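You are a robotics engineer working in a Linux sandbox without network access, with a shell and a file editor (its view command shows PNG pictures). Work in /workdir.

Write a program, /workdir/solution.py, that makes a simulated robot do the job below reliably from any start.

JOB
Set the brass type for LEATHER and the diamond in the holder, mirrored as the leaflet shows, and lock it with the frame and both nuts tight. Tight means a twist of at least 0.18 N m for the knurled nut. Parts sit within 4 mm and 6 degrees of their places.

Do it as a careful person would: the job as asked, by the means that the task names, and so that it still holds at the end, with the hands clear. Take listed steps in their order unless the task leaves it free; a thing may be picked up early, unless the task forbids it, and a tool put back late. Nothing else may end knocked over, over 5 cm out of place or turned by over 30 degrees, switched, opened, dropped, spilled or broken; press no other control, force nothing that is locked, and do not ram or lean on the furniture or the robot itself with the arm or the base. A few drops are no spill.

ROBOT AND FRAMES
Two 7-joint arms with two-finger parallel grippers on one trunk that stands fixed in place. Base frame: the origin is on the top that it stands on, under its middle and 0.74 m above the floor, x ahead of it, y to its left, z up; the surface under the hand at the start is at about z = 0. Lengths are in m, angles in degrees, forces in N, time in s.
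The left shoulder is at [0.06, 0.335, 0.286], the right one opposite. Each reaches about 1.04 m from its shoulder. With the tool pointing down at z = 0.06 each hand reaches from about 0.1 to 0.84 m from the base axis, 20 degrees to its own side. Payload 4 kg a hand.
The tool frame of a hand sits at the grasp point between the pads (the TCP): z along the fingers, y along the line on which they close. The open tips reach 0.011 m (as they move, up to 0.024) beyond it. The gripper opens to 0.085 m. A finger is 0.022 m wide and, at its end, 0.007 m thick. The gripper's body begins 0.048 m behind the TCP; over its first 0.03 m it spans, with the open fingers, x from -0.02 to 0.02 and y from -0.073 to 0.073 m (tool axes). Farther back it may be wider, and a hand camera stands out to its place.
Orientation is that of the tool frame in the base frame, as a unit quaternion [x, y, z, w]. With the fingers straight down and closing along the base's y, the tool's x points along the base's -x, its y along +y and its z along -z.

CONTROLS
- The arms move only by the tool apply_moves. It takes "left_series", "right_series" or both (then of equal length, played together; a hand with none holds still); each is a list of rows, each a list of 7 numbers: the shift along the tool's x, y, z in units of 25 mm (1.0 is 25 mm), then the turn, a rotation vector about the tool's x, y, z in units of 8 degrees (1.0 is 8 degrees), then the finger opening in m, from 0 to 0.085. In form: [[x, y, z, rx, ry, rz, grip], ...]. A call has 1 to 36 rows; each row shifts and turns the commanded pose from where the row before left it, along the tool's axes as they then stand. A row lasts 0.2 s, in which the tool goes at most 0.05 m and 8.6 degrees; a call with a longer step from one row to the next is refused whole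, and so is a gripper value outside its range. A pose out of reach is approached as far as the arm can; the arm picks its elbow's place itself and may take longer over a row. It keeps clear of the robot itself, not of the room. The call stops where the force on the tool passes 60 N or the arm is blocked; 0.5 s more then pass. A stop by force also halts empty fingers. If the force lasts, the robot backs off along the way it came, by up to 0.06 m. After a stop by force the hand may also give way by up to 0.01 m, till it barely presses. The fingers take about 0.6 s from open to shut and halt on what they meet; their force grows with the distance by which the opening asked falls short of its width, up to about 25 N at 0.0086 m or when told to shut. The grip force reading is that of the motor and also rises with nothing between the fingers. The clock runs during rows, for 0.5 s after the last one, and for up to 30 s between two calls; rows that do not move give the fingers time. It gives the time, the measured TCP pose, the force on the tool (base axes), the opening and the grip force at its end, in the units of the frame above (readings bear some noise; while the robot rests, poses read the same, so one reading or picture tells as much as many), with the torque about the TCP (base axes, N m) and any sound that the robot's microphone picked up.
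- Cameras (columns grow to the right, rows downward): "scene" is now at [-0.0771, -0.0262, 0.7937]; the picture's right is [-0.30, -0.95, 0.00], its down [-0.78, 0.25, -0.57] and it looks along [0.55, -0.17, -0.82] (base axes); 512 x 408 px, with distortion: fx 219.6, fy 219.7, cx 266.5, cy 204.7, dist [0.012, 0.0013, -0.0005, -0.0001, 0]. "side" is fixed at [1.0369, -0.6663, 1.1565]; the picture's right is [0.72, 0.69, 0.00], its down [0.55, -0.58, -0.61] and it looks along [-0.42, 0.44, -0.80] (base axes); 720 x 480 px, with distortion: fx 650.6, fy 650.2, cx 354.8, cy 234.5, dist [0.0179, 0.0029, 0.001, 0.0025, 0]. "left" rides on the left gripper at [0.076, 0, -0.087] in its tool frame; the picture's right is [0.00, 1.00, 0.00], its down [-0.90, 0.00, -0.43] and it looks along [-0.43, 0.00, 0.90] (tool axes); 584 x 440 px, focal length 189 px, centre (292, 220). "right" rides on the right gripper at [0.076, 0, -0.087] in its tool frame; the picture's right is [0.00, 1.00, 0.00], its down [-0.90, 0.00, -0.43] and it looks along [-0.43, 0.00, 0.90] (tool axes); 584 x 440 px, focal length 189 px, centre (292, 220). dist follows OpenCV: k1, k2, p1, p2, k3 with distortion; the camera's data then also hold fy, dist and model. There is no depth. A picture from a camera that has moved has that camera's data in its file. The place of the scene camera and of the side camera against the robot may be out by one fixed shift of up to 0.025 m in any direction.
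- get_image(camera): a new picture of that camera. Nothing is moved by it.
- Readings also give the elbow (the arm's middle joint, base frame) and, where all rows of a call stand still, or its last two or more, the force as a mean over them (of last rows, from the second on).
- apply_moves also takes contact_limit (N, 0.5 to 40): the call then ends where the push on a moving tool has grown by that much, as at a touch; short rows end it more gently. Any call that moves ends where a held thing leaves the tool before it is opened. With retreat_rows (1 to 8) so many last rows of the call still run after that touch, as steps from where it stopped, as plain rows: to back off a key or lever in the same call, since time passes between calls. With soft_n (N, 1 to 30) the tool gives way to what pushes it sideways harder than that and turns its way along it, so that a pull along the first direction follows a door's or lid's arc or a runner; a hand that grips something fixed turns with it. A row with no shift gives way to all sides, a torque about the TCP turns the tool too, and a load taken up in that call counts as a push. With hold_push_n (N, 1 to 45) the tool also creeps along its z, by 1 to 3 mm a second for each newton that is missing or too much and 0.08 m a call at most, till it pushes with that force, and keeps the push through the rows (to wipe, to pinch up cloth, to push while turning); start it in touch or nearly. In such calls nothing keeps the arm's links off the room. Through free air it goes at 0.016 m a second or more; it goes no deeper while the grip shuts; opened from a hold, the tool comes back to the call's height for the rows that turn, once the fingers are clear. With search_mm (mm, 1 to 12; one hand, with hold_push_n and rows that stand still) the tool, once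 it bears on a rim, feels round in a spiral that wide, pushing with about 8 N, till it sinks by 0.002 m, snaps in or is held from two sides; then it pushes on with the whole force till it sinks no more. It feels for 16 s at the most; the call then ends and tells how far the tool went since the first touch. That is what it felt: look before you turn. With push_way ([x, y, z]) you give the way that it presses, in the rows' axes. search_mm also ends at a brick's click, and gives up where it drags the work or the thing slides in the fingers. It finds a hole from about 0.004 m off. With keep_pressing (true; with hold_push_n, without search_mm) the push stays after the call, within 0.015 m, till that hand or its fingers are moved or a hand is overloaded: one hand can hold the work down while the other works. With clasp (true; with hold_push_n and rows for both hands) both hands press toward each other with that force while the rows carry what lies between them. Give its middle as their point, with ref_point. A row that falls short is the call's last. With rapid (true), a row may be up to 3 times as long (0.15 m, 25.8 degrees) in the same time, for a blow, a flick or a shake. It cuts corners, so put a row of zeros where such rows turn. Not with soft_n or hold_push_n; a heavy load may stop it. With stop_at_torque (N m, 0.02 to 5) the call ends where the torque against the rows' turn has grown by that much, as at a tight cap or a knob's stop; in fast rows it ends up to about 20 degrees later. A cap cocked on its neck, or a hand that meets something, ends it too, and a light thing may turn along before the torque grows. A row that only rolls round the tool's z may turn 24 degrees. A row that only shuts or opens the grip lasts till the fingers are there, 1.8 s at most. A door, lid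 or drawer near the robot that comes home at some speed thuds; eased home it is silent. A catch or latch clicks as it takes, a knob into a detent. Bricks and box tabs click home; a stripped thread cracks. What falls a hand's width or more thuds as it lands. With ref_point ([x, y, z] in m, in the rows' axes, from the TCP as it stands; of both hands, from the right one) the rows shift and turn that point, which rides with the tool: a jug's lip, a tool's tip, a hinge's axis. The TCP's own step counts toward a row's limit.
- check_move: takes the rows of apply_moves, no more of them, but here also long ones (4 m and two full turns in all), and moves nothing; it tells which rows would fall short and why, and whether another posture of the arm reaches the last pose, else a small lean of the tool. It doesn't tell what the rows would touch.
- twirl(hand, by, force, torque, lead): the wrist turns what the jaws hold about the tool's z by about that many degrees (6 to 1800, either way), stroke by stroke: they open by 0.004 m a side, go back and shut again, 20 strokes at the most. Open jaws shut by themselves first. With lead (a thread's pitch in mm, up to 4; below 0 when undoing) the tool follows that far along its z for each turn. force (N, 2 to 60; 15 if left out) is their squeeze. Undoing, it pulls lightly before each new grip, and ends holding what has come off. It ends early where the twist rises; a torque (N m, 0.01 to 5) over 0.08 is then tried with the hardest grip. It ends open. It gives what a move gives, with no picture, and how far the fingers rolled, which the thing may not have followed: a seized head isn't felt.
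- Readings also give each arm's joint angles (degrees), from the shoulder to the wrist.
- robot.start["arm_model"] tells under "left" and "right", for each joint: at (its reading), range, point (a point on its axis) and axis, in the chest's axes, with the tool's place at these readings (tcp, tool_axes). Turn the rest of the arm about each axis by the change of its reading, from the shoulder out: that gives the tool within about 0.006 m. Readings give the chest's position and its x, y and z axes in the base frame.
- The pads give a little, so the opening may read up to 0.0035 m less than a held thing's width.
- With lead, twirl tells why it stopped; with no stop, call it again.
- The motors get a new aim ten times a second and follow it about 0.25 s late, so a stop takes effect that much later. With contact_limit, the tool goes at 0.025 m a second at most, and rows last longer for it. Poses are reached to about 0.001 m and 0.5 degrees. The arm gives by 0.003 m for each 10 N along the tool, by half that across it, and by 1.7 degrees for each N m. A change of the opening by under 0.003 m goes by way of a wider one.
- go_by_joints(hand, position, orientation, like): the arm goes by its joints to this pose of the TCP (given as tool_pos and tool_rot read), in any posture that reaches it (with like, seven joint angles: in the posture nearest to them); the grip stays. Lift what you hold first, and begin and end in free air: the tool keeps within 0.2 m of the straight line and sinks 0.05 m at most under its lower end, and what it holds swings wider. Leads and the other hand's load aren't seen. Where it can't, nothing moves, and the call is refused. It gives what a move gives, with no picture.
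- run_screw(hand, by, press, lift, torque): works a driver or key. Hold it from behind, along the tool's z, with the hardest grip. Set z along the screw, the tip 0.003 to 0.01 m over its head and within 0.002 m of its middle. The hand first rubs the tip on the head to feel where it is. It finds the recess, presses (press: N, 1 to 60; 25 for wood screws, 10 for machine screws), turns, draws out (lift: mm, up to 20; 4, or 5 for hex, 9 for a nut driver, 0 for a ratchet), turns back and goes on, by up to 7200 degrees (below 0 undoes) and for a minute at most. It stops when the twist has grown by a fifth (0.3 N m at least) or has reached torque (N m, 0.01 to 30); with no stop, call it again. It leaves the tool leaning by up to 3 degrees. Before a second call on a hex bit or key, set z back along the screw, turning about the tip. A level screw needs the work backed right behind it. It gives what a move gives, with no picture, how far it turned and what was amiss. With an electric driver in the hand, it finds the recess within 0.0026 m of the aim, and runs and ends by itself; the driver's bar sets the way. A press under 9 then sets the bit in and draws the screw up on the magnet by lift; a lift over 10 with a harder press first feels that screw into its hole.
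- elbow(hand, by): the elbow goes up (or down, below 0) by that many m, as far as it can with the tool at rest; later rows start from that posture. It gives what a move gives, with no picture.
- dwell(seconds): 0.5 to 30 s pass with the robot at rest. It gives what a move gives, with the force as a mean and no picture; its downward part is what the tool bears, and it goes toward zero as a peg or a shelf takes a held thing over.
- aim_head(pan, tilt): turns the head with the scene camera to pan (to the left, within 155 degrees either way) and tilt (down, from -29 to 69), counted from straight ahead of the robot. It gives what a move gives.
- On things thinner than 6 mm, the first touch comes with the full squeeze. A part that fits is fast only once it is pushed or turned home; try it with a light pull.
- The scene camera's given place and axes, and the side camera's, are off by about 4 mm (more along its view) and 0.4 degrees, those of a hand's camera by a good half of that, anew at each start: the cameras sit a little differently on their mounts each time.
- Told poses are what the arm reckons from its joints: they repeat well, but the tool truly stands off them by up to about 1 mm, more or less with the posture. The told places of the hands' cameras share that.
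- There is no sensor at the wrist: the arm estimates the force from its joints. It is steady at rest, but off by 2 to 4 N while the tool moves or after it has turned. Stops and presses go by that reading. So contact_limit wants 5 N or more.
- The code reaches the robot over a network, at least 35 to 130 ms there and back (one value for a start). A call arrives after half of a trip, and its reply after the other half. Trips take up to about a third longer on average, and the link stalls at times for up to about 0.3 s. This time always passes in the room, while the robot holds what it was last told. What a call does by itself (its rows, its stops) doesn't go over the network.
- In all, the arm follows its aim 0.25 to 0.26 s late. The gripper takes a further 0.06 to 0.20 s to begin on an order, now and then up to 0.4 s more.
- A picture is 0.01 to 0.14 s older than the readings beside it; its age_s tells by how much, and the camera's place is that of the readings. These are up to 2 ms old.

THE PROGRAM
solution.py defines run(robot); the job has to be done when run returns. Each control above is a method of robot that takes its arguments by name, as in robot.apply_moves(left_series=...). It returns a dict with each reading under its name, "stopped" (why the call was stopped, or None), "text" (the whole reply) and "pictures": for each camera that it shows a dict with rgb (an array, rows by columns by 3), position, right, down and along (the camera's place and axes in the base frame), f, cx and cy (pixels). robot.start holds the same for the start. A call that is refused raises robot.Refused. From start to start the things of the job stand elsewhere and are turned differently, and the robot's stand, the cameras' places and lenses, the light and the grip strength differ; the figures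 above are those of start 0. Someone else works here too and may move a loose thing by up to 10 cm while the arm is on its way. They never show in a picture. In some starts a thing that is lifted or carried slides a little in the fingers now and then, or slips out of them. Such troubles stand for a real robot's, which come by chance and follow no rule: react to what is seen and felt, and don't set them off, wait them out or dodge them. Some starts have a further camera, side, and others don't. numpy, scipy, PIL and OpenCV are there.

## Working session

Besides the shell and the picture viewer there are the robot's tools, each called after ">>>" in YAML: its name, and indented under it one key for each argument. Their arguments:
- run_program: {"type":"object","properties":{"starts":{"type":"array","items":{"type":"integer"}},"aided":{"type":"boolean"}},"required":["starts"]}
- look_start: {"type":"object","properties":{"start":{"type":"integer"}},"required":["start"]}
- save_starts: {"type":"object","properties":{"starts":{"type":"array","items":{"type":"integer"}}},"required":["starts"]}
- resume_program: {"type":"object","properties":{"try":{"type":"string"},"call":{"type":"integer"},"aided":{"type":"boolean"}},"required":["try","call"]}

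Start 0 reads:
time_s: 0.0
left_tool_pos: [0.4429, 0.124, 0.3172]
left_tool_rot: [0.0, 1.0, 0.0, -0.001]
left_wrist_force: [0.0, 0.0, 0.0]
left_wrist_torque: [0.0, 0.0, 0.0]
left_width: 0.0853
left_finger_force: 0.1
left_joint angles: [-1.5, 23.1, -44.4, 82.5, 16.1, 80.9, 136.8]
left_elbow: [0.221, 0.3409, 0.675]
right_tool_pos: [0.474, -0.2668, 0.3088]
right_tool_rot: [0.001, 1.0, 0.001, 0.0]
right_wrist_force: [0.0, 0.0, 0.0]
right_wrist_torque: [0.0, 0.0, 0.0]
right_width: 0.0853
right_finger_force: 0.0
right_joint angles: [-36.1, 32.9, -74.9, 86.3, 31.7, 84.9, 140.7]
right_elbow: [0.2341, -0.47, 0.6419]
chest position: [0.0001, 0.0001, 0.2856]
chest axes: [[1.0, -0.0002, 0.0], [0.0002, 1.0, 0.0], [0.0, 0.0, 1.0]]
head pan, tilt: [-17.6, 55.1]
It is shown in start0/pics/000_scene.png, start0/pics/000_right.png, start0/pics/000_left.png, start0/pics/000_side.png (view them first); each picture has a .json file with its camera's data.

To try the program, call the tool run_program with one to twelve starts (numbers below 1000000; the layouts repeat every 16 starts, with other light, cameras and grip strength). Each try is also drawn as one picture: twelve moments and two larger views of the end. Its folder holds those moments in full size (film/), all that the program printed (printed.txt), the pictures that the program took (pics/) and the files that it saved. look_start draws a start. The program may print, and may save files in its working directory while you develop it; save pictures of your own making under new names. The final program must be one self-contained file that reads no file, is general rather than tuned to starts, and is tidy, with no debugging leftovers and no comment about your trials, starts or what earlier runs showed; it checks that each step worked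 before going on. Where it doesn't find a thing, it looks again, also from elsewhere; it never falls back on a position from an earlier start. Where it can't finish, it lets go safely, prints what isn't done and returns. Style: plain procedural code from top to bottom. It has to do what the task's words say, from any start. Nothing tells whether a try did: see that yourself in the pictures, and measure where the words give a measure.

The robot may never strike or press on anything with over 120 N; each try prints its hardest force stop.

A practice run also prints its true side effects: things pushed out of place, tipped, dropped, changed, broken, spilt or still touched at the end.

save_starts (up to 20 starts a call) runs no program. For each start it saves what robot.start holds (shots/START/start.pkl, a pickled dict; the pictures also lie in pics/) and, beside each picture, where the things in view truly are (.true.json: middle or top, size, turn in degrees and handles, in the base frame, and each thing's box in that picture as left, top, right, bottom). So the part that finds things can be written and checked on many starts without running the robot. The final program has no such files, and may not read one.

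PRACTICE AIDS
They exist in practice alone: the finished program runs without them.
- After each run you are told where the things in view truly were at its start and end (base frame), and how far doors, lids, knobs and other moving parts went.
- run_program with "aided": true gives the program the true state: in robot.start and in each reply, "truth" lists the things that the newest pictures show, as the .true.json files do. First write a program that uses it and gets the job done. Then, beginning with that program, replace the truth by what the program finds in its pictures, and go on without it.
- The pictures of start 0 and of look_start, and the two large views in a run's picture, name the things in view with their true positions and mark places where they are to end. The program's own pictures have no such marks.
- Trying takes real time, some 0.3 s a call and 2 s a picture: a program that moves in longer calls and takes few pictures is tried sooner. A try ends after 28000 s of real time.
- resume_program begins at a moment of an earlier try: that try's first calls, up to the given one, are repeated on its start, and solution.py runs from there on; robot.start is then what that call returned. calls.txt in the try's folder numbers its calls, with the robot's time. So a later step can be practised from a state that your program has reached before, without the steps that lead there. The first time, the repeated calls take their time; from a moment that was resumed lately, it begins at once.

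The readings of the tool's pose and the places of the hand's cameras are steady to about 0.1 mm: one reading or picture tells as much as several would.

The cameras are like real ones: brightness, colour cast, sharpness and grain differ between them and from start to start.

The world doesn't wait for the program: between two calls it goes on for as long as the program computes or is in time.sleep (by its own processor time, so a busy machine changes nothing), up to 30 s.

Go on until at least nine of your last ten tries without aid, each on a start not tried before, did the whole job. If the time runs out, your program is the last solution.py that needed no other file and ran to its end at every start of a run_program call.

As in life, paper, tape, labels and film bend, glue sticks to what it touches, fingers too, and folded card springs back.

```bash
cd /workdir; ls -laR . | head -50; cat start0/pics/*.json; nproc; free -g; python3 -c "import cv2, scipy, numpy; print(cv2.__version__, scipy.__version__, numpy.__version__)"
```

```text
.:
total 16
drwxr-xr-x  4 agent agent 4096 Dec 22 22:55 .
drwxr-xr-x 22 root  root  4096 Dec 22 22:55 ..
drwxr-xr-x  2 agent agent 4096 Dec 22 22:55 pics
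drwxr-xr-x  3 agent agent 4096 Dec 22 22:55 start0

./pics:
total 8
drwxr-xr-x 2 agent agent 4096 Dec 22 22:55 .
drwxr-xr-x 4 agent agent 4096 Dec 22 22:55 ..

./start0:
total 12
drwxr-xr-x 3 agent agent 4096 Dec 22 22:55 .
drwxr-xr-x 4 agent agent 4096 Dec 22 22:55 ..
drwxr-xr-x 2 agent agent 4096 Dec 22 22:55 pics

./start0/pics:
total 1528
drwxr-xr-x 2 agent agent   4096 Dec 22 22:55 .
drwxr-xr-x 3 agent agent   4096 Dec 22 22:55 ..
-rw-r--r-- 1 agent agent    196 Jan  1  1970 000_left.json
-rw-r--r-- 1 agent agent 316502 Jan  1  1970 000_left.png
-rw-r--r-- 1 agent agent    194 Jan  1  1970 000_right.json
-rw-r--r-- 1 agent agent 366407 Jan  1  1970 000_right.png
-rw-r--r-- 1 agent agent    278 Jan  1  1970 000_scene.json
-rw-r--r-- 1 agent agent 298784 Jan  1  1970 000_scene.png
-rw-r--r-- 1 agent agent    273 Jan  1  1970 000_side.json
-rw-r--r-- 1 agent agent 551694 Jan  1  1970 000_side.png
{"position": [0.368, 0.1236, 0.4038], "right": [-0.0001, 1.0, -0.0005], "down": [0.9039, 0.0002, 0.4277], "along": [0.4277, -0.0005, -0.9039], "f": 189.4, "cx": 292.0, "cy": 220.0, "age_s": 0.021}{"position": [0.3985, -0.2664, 0.396], "right": [0.0015, 1.0, 0.0015], "down": [0.9032, -0.002, 0.4291], "along": [0.4291, 0.0007, -0.9032], "f": 189.4, "cx": 292.0, "cy": 220.0, "age_s": 0.015}{"position": [-0.0771, -0.0262, 0.7937], "right": [-0.3018, -0.9534, 0.0], "down": [-0.7822, 0.2476, -0.5717], "along": [0.545, -0.1725, -0.8205], "f": 219.6, "cx": 266.5, "cy": 204.7, "fy": 219.7, "dist": [0.012, 0.0013, -0.0005, -0.0001, 0], "model": "radial", "age_s": 0.029}{"position": [1.0369, -0.6663, 1.1565], "right": [0.7247, 0.6891, 0.0], "down": [0.5485, -0.5768, -0.6053], "along": [-0.4171, 0.4386, -0.796], "f": 650.6, "cx": 354.8, "cy": 234.5, "fy": 650.2, "dist": [0.0179, 0.0029, 0.001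, 0.0025, 0], "model": "radial", "age_s": 0.105}2
               total        used        free      shared  buff/cache   available
Mem:               3           0           3           0           0           3
Swap:              0           0           0
4.12.0 1.16.1 2.3.5
```

View /workdir/start0/pics/000_scene.png

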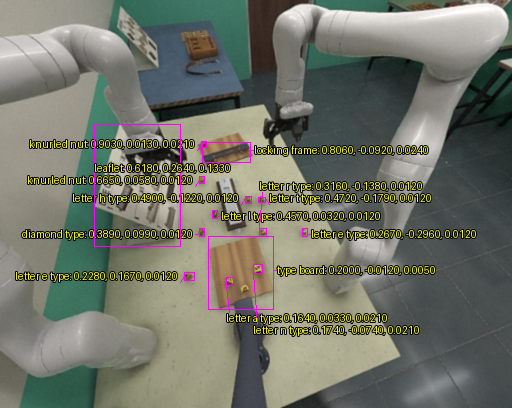

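View /workdir/start0/pics/000_right.png

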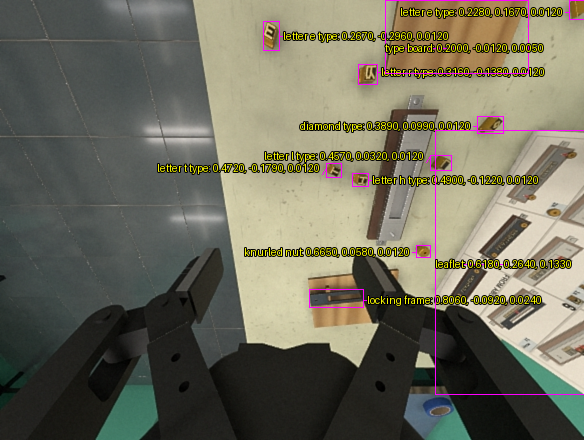

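View /workdir/start0/pics/000_left.png

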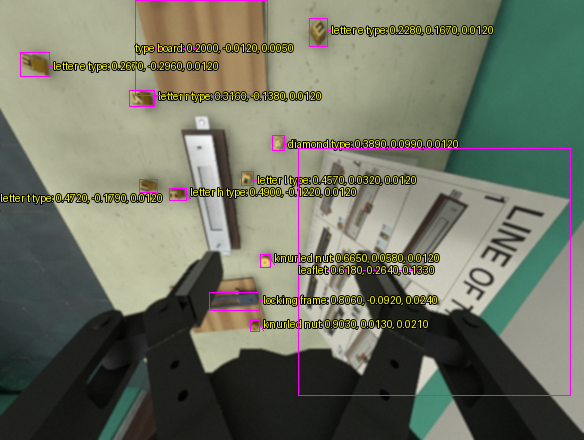

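View /workdir/start0/pics/000_side.png

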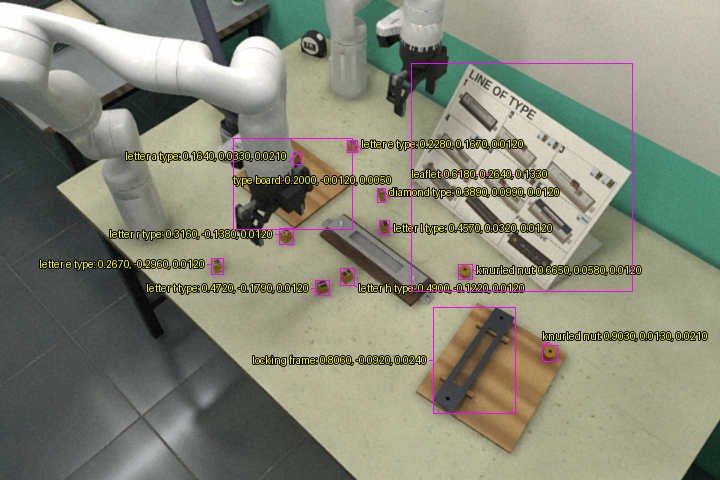

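>>> save_starts:
  starts: [0,1,2,3,4,5,6,7,8,9,10,11,12,13,14,15]

```text
shots/0: start.pkl, pics/000_scene.true.json, pics/000_right.true.json, pics/000_left.true.json, pics/000_side.true.json
shots/1: start.pkl, pics/000_scene.true.json, pics/000_right.true.json, pics/000_left.true.json, pics/000_side.true.json
shots/2: start.pkl, pics/000_scene.true.json, pics/000_right.true.json, pics/000_left.true.json, pics/000_side.true.json
shots/3: start.pkl, pics/000_scene.true.json, pics/000_right.true.json, pics/000_left.true.json, pics/000_side.true.json
shots/4: start.pkl, pics/000_scene.true.json, pics/000_right.true.json, pics/000_left.true.json, pics/000_side.true.json
shots/5: start.pkl, pics/000_scene.true.json, pics/000_right.true.json, pics/000_left.true.json, pics/000_side.true.json
shots/6: start.pkl, pics/000_scene.true.json, pics/000_right.true.json, pics/000_left.true.json, pics/000_side.true.json
shots/7: start.pkl, pics/000_scene.true.json, pics/000_right.true.json, pics/000_left.true.json, pics/000_side.true.json
shots/8: start.pkl, pics/000_scene.true.json, pics/000_right.true.json, pics/000_left.true.json, pics/000_side.true.json
shots/9: start.pkl, pics/000_scene.true.json, pics/000_right.true.json, pics/000_left.true.json, pics/000_side.true.json
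shots/10: start.pkl, pics/000_scene.true.json, pics/000_right.true.json, pics/000_left.true.json, pics/000_side.true.json
shots/11: start.pkl, pics/000_scene.true.json, pics/000_right.true.json, pics/000_left.true.json, pics/000_side.true.json
shots/12: start.pkl, pics/000_scene.true.json, pics/000_right.true.json, pics/000_left.true.json, pics/000_side.true.json
shots/13: start.pkl, pics/000_scene.true.json, pics/000_right.true.json, pics/000_left.true.json, pics/000_side.true.json
shots/14: start.pkl, pics/000_scene.true.json, pics/000_right.true.json, pics/000_left.true.json, pics/000_side.true.json
shots/15: start.pkl, pics/000_scene.true.json, pics/000_right.true.json, pics/000_left.true.json, pics/000_side.true.json
```

```bash
cd /workdir; ls shots/0 shots/0/pics; cat shots/0/pics/000_side.true.json | python3 -m json.tool | head -150; python3 -c "
import pickle
s=pickle.load(open('shots/0/start.pkl','rb'))
for k,v in s.items():
    if k=='pictures':
        for c,p in v.items(): print(c,{a:(b if a!='rgb' else b.shape) for a,b in p.items()})
    else: print(k,':',v)
"
```

```text
shots/0:
pics
start.pkl

shots/0/pics:
000_left.json
000_left.png
000_left.true.json
000_right.json
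000_right.png
000_right.true.json
000_scene.json
000_scene.png
000_scene.true.json
000_side.json
000_side.png
000_side.true.json
{
    "time_s": 0.0,
    "things": [
        {
            "name": "letter l type",
            "centre": [
                0.457,
                0.032,
                0.012
            ],
            "size": [
                0.015,
                0.025,
                0.024
            ],
            "yaw": -116.0,
            "tilt": 0,
            "foot_top_z": [
                0.0,
                0.024
            ],
            "box": [
                379,
                220,
                389,
                235
            ]
        },
        {
            "name": "letter e type",
            "centre": [
                0.267,
                -0.296,
                0.012
            ],
            "size": [
                0.016,
                0.025,
                0.024
            ],
            "yaw": -114.0,
            "tilt": 0,
            "foot_top_z": [
                0.0,
                0.024
            ],
            "box": [
                211,
                258,
                223,
                274
            ]
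        },
        {
            "name": "letter a type",
            "centre": [
                0.164,
                0.033,
                0.021
            ],
            "size": [
                0.02,
                0.025,
                0.024
            ],
            "yaw": -6.0,
            "tilt": 0,
            "foot_top_z": [
                0.009,
                0.033
            ],
            "box": [
                293,
                152,
                301,
                164
            ]
        },
        {
            "name": "letter t type",
            "centre": [
                0.472,
                -0.179,
                0.012
            ],
            "size": [
                0.017,
                0.025,
                0.024
            ],
            "yaw": 156.0,
            "tilt": 0,
            "foot_top_z": [
                0.0,
                0.024
            ],
            "box": [
                315,
                280,
                329,
                295
            ]
        },
        {
            "name": "letter h type",
            "centre": [
                0.49,
                -0.122,
                0.012
            ],
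            "size": [
                0.019,
                0.025,
                0.024
            ],
            "yaw": -7.0,
            "tilt": 0,
            "foot_top_z": [
                0.0,
                0.024
            ],
            "box": [
                340,
                268,
                354,
                285
            ]
        },
        {
            "name": "letter e type",
            "centre": [
                0.228,
                0.167,
                0.012
            ],
            "size": [
                0.016,
                0.025,
                0.024
            ],
            "yaw": -50.0,
            "tilt": 0,
            "foot_top_z": [
                0.0,
                0.024
            ],
            "box": [
                347,
                140,
                357,
stopped : None
text : time_s: 0.0
left_tool_pos: [0.4429, 0.124, 0.3172]
left_tool_rot: [0.0, 1.0, 0.0, -0.001]
left_wrist_force: [0.0, 0.0, 0.0]
left_wrist_torque: [0.0, 0.0, 0.0]
left_width: 0.0853
left_finger_force: 0.1
left_joint angles: [-1.5, 23.1, -44.4, 82.5, 16.1, 80.9, 136.8]
left_elbow: [0.221, 0.3409, 0.675]
right_tool_pos: [0.474, -0.2668, 0.3088]
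right_tool_rot: [0.001, 1.0, 0.001, 0.0]
right_wrist_force: [0.0, 0.0, 0.0]
right_wrist_torque: [0.0, 0.0, 0.0]
right_width: 0.0853
right_finger_force: 0.0
right_joint angles: [-36.1, 32.9, -74.9, 86.3, 31.7, 84.9, 140.7]
right_elbow: [0.2341, -0.47, 0.6419]
chest position: [0.0001, 0.0001, 0.2856]
chest axes: [[1.0, -0.0002, 0.0], [0.0002, 1.0, 0.0], [0.0, 0.0, 1.0]]
head pan, tilt: [-17.6, 55.1]
time_s : 0.0
left_tool_pos : [0.4429, 0.124, 0.3172]
left_tool_rot : [0.0, 1.0, 0.0, -0.001]
left_wrist_force : [0.0, 0.0, 0.0]
left_wrist_torque : [0.0, 0.0, 0.0]
left_width : 0.0853
left_finger_force : 0.1
left_joint angles : [-1.5, 23.1, -44.4, 82.5, 16.1, 80.9, 136.8]
left_elbow : [0.221, 0.3409, 0.675]
right_tool_pos : [0.474, -0.2668, 0.3088]
right_tool_rot : [0.001, 1.0, 0.001, 0.0]
right_wrist_force : [0.0, 0.0, 0.0]
right_wrist_torque : [0.0, 0.0, 0.0]
right_width : 0.0853
right_finger_force : 0.0
right_joint angles : [-36.1, 32.9, -74.9, 86.3, 31.7, 84.9, 140.7]
right_elbow : [0.2341, -0.47, 0.6419]
chest position : [0.0001, 0.0001, 0.2856]
chest axes : [[1.0, -0.0002, 0.0], [0.0002, 1.0, 0.0], [0.0, 0.0, 1.0]]
head pan, tilt : [-17.6, 55.1]
scene {'position': array([-0.0771, -0.0262,  0.7937]), 'right': array([-0.3018, -0.9534,  0.    ]), 'down': array([-0.7822,  0.2476, -0.5717]), 'along': array([ 0.545 , -0.1725, -0.8205]), 'f': 219.6, 'cx': 266.5, 'cy': 204.7, 'fy': 219.7, 'dist': array([ 0.012 ,  0.0013, -0.0005, -0.0001,  0.    ]), 'model': 'radial', 'age_s': 0.029, 'rgb': (408, 512, 3)}
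right {'position': array([ 0.3985, -0.2664,  0.396 ]), 'right': array([0.0015, 1.    , 0.0015]), 'down': array([ 0.9032, -0.002 ,  0.4291]), 'along': array([ 4.291e-01,  7.000e-04, -9.032e-01]), 'f': 189.4, 'cx': 292.0, 'cy': 220.0, 'age_s': 0.015, 'rgb': (440, 584, 3)}
left {'position': array([0.368 , 0.1236, 0.4038]), 'right': array([-1.e-04,  1.e+00, -5.e-04]), 'down': array([9.039e-01, 2.000e-04, 4.277e-01]), 'along': array([ 4.277e-01, -5.000e-04, -9.039e-01]), 'f': 189.4, 'cx': 292.0, 'cy': 220.0, 'age_s': 0.021, 'rgb': (440, 584, 3)}
side {'position': array([ 1.0369, -0.6663,  1.1565]), 'right': array([0.7247, 0.6891, 0.    ]), 'down': array([ 0.5485, -0.5768, -0.6053]), 'along': array([-0.4171,  0.4386, -0.796 ]), 'f': 650.6, 'cx': 354.8, 'cy': 234.5, 'fy': 650.2, 'dist': array([0.0179, 0.0029, 0.001 , 0.0025, 0.    ]), 'model': 'radial', 'age_s': 0.105, 'rgb': (480, 720, 3)}
arm_model : {'left': {'at': [-1.51, 23.1, -44.44, 82.51, 16.1, 80.95, 136.84], 'range': [[-175.0, 175.0], [-126.0, 126.0], [-175.0, 175.0], [2.0, 145.0], [-175.0, 175.0], [-117.0, 117.0], [-175.0, 175.0]], 'point': [[0.06, 0.33, -0.1283], [0.0599, 0.3354, 0.0], [0.1422, 0.3439, 0.1935], [0.2208, 0.3414, 0.3888], [0.3669, 0.196, 0.3577], [0.4431, 0.1243, 0.3409], [0.4428, 0.1241, 0.1735]], 'axis': [[0.0, 0.0, -1.0], [-0.0264, 0.9997, 0.0], [0.3923, 0.0103, 0.9198], [0.625, 0.7307, -0.2748], [0.7203, -0.6755, -0.1578], [0.6839, 0.7295, -0.0009], [-0.001, -0.0003, -1.0]], 'slides': [False, False, False, False, False, False, False], 'tcp': [0.4427, 0.1241, 0.0314], 'tool_axes': [[-1.0, -0.0001, 0.001], [-0.0001, 1.0, -0.0003], [-0.001, -0.0003, -1.0]]}, 'right': {'at': [-36.13, 32.91, -74.95, 86.32, 31.72, 84.94, 140.73], 'range': [[-175.0, 175.0], [-126.0, 126.0], [-175.0, 175.0], [2.0, 145.0],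 [-175.0, 175.0], [-117.0, 117.0], [-175.0, 175.0]], 'point': [[0.06, -0.33, -0.1283], [0.0568, -0.3343, 0.0], [0.1454, -0.4069, 0.1767], [0.2345, -0.4699, 0.3566], [0.3922, -0.3343, 0.3419], [0.4739, -0.2675, 0.3327], [0.4739, -0.2671, 0.1652]], 'axis': [[0.0, 0.0, 1.0], [0.5896, 0.8077, 0.0], [-0.4388, 0.3203, -0.8396], [-0.5017, 0.6878, 0.5246], [-0.7721, -0.6295, 0.0869], [-0.6318, 0.7751, 0.001], [-0.0004, -0.0016, 1.0]], 'slides': [False, False, False, False, False, False, False], 'tcp': [0.4739, -0.2669, 0.0232], 'tool_axes': [[-1.0, 0.0015, -0.0004], [0.0015, 1.0, 0.0016], [0.0004, 0.0016, -1.0]]}}
```

```bash
cd /workdir; cat > show_truth.py <<'E'
import json,sys,glob,pickle
def truth(s):
    T={}
    for f in sorted(glob.glob(f'shots/{s}/pics/*.true.json')):
        d=json.load(open(f))
        for t in d['things']:
            key=(t['name'],tuple(t.get('centre',t.get('top',[]))))
            T.setdefault(key,dict(t,cams=[]))['cams'].append(f.split('_')[-1].split('.')[0])
    return T
if __name__=='__main__':
  for s in sys.argv[1:]:
    print('== start',s)
    st=pickle.load(open(f'shots/{s}/start.pkl','rb'))
    print(st['left_tool_pos'],st['right_tool_pos'],st['head pan, tilt'],list(st['pictures']))
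    for k,t in sorted(truth(s).items()):
        print({a:b for a,b in t.items() if a not in('box','cams')})
E
python3 show_truth.py 0 1 2; python3 -c "
import json
print(json.load(open('shots/0/pics/000_side.true.json')).keys())"
```

```text
== start 0
[0.4429, 0.124, 0.3172] [0.474, -0.2668, 0.3088] [-17.6, 55.1] ['scene', 'right', 'left', 'side']
{'name': 'diamond type', 'centre': [0.389, 0.099, 0.012], 'size': [0.013, 0.025, 0.024], 'yaw': 61.0, 'tilt': 0, 'foot_top_z': [0.0, 0.024]}
{'name': 'knurled nut', 'centre': [0.665, 0.058, 0.012], 'size': [0.026, 0.026, 0.023], 'yaw': 111.0, 'tilt': 0, 'foot_top_z': [0.0, 0.023]}
{'name': 'knurled nut', 'centre': [0.903, 0.013, 0.021], 'size': [0.026, 0.026, 0.023], 'yaw': 6.0, 'tilt': 0, 'foot_top_z': [0.009, 0.032]}
{'name': 'leaflet', 'centre': [0.618, 0.264, 0.133], 'size': [0.42, 0.193, 0.265], 'yaw': -7.0, 'tilt': 0, 'foot_top_z': [0.0, 0.265]}
{'name': 'letter a type', 'centre': [0.164, 0.033, 0.021], 'size': [0.02, 0.025, 0.024], 'yaw': -6.0, 'tilt': 0, 'foot_top_z': [0.009, 0.033]}
{'name': 'letter e type', 'centre': [0.228, 0.167, 0.012], 'size': [0.016, 0.025, 0.024], 'yaw': -50.0, 'tilt': 0, 'foot_top_z': [0.0, 0.024]}
{'name': 'letter e type', 'centre': [0.267, -0.296, 0.012], 'size': [0.016, 0.025, 0.024], 'yaw': -114.0, 'tilt': 0, 'foot_top_z': [0.0, 0.024]}
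{'name': 'letter h type', 'centre': [0.49, -0.122, 0.012], 'size': [0.019, 0.025, 0.024], 'yaw': -7.0, 'tilt': 0, 'foot_top_z': [0.0, 0.024]}
{'name': 'letter l type', 'centre': [0.457, 0.032, 0.012], 'size': [0.015, 0.025, 0.024], 'yaw': -116.0, 'tilt': 0, 'foot_top_z': [0.0, 0.024]}
{'name': 'letter n type', 'centre': [0.174, -0.074, 0.021], 'size': [0.022, 0.025, 0.024], 'yaw': -2.0, 'tilt': 0, 'foot_top_z': [0.009, 0.033]}
{'name': 'letter r type', 'centre': [0.316, -0.138, 0.012], 'size': [0.021, 0.025, 0.024], 'yaw': -178.0, 'tilt': 0, 'foot_top_z': [0.0, 0.024]}
{'name': 'letter t type', 'centre': [0.472, -0.179, 0.012], 'size': [0.017, 0.025, 0.024], 'yaw': 156.0, 'tilt': 0, 'foot_top_z': [0.0, 0.024]}
{'name': 'locking frame', 'centre': [0.806, -0.092, 0.024], 'size': [0.244, 0.044, 0.005], 'yaw': 98.0, 'tilt': 0, 'foot_top_z': [0.021, 0.026]}
{'name': 'type board', 'centre': [0.2, -0.012, 0.005], 'size': [0.22, 0.19, 0.009], 'yaw': 0.0, 'tilt': 0, 'foot_top_z': [0.0, 0.009]}
== start 1
[0.4447, 0.1152, 0.3213] [0.4934, -0.2285, 0.3201] [12.9, 56.7] ['scene', 'right', 'left', 'side']
{'name': 'diamond type', 'centre': [0.421, 0.07, 0.012], 'size': [0.013, 0.025, 0.024], 'yaw': 121.0, 'tilt': 0, 'foot_top_z': [0.0, 0.024]}
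{'name': 'knurled nut', 'centre': [0.786, -0.02, 0.021], 'size': [0.026, 0.026, 0.023], 'yaw': -151.0, 'tilt': 0, 'foot_top_z': [0.009, 0.032]}
{'name': 'knurled nut', 'centre': [0.949, -0.108, 0.012], 'size': [0.026, 0.026, 0.023], 'yaw': 107.0, 'tilt': 0, 'foot_top_z': [0.0, 0.023]}
{'name': 'leaflet', 'centre': [0.48, 0.316, 0.133], 'size': [0.42, 0.193, 0.265], 'yaw': -2.0, 'tilt': 0, 'foot_top_z': [0.0, 0.265]}
{'name': 'letter a type', 'centre': [0.551, 0.053, 0.012], 'size': [0.02, 0.025, 0.024], 'yaw': 99.0, 'tilt': 0, 'foot_top_z': [0.0, 0.024]}
{'name': 'letter e type', 'centre': [0.126, -0.105, 0.021], 'size': [0.016, 0.025, 0.024], 'yaw': -82.0, 'tilt': 0, 'foot_top_z': [0.009, 0.033]}
{'name': 'letter e type', 'centre': [0.52, -0.188, 0.012], 'size': [0.016, 0.025, 0.024], 'yaw': 54.0, 'tilt': 0, 'foot_top_z': [0.0, 0.024]}
{'name': 'letter h type', 'centre': [0.347, -0.106, 0.012], 'size': [0.019, 0.025, 0.024], 'yaw': -73.0, 'tilt': 0, 'foot_top_z': [0.0, 0.024]}
{'name': 'letter l type', 'centre': [0.303, -0.009, 0.021], 'size': [0.015, 0.025, 0.024], 'yaw': 22.0, 'tilt': 0, 'foot_top_z': [0.009, 0.033]}
{'name': 'letter r type', 'centre': [0.551, -0.133, 0.012], 'size': [0.021, 0.025, 0.024], 'yaw': 77.0, 'tilt': 0, 'foot_top_z': [0.0, 0.024]}
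{'name': 'letter t type', 'centre': [0.12, 0.102, 0.012], 'size': [0.017, 0.025, 0.024], 'yaw': -89.0, 'tilt': 0, 'foot_top_z': [0.0, 0.024]}
{'name': 'locking frame', 'centre': [0.735, 0.045, 0.024], 'size': [0.244, 0.044, 0.005], 'yaw': 82.0, 'tilt': 0, 'foot_top_z': [0.021, 0.026]}
{'name': 'type board', 'centre': [0.203, -0.05, 0.005], 'size': [0.22, 0.19, 0.009], 'yaw': 1.0, 'tilt': 0, 'foot_top_z': [0.0, 0.009]}
== start 2
[0.3902, 0.2428, 0.3534] [0.3667, -0.0828, 0.3305] [-10.4, 60.8] ['scene', 'right', 'left', 'side']
{'name': 'diamond type', 'centre': [0.506, 0.122, 0.012], 'size': [0.013, 0.025, 0.024], 'yaw': 97.0, 'tilt': 0, 'foot_top_z': [0.0, 0.024]}
{'name': 'knurled nut', 'centre': [0.558, 0.158, 0.012], 'size': [0.026, 0.026, 0.023], 'yaw': 17.0, 'tilt': 0, 'foot_top_z': [0.0, 0.023]}
{'name': 'knurled nut', 'centre': [0.559, 0.08, 0.012], 'size': [0.026, 0.026, 0.023], 'yaw': -144.0, 'tilt': 0, 'foot_top_z': [0.0, 0.023]}
{'name': 'leaflet', 'centre': [0.49, 0.311, 0.133], 'size': [0.42, 0.193, 0.265], 'yaw': 2.0, 'tilt': 0, 'foot_top_z': [0.0, 0.265]}
{'name': 'letter a type', 'centre': [0.176, 0.213, 0.012], 'size': [0.02, 0.025, 0.024], 'yaw': -110.0, 'tilt': 0, 'foot_top_z': [0.0, 0.024]}
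{'name': 'letter e type', 'centre': [0.175, 0.034, 0.021], 'size': [0.016, 0.025, 0.024], 'yaw': 156.0, 'tilt': 0, 'foot_top_z': [0.009, 0.033]}
{'name': 'letter e type', 'centre': [0.412, 0.099, 0.012], 'size': [0.016, 0.025, 0.024], 'yaw': 151.0, 'tilt': 0, 'foot_top_z': [0.0, 0.024]}
{'name': 'letter f type', 'centre': [0.115, -0.021, 0.021], 'size': [0.014, 0.025, 0.024], 'yaw': 7.0, 'tilt': 0, 'foot_top_z': [0.009, 0.033]}
{'name': 'letter h type', 'centre': [0.217, 0.134, 0.012], 'size': [0.019, 0.025, 0.024], 'yaw': -167.0, 'tilt': 0, 'foot_top_z': [0.0, 0.024]}
{'name': 'letter l type', 'centre': [0.01, -0.125, 0.012], 'size': [0.015, 0.025, 0.024], 'yaw': -74.0, 'tilt': 0, 'foot_top_z': [0.0, 0.024]}
{'name': 'letter n type', 'centre': [0.169, -0.082, 0.021], 'size': [0.022, 0.025, 0.024], 'yaw': 0.0, 'tilt': 0, 'foot_top_z': [0.009, 0.033]}
{'name': 'letter r type', 'centre': [0.09, 0.032, 0.021], 'size': [0.021, 0.025, 0.024], 'yaw': -105.0, 'tilt': 0, 'foot_top_z': [0.009, 0.033]}
{'name': 'letter t type', 'centre': [0.16, -0.198, 0.012], 'size': [0.017, 0.025, 0.024], 'yaw': -95.0, 'tilt': 0, 'foot_top_z': [0.0, 0.024]}
{'name': 'locking frame', 'centre': [0.802, -0.08, 0.024], 'size': [0.244, 0.044, 0.005], 'yaw': 101.0, 'tilt': 0, 'foot_top_z': [0.021, 0.026]}
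{'name': 'type board', 'centre': [0.193, -0.019, 0.005], 'size': [0.22, 0.19, 0.009], 'yaw': 2.0, 'tilt': 0, 'foot_top_z': [0.0, 0.009]}
dict_keys(['time_s', 'things'])
```

```bash
cd /workdir; python3 -c "
from PIL import Image
import numpy as np
for k in range(2):
    W=Image.new('RGB',(720*2+0,480*4))
    for i in range(8):
        W.paste(Image.open(f'shots/{k*8+i}/pics/000_side.png'),((i%2)*720,(i//2)*480))
    W.save(f'/tmp/m{k}.png')
"
```

```text
(no output)
```

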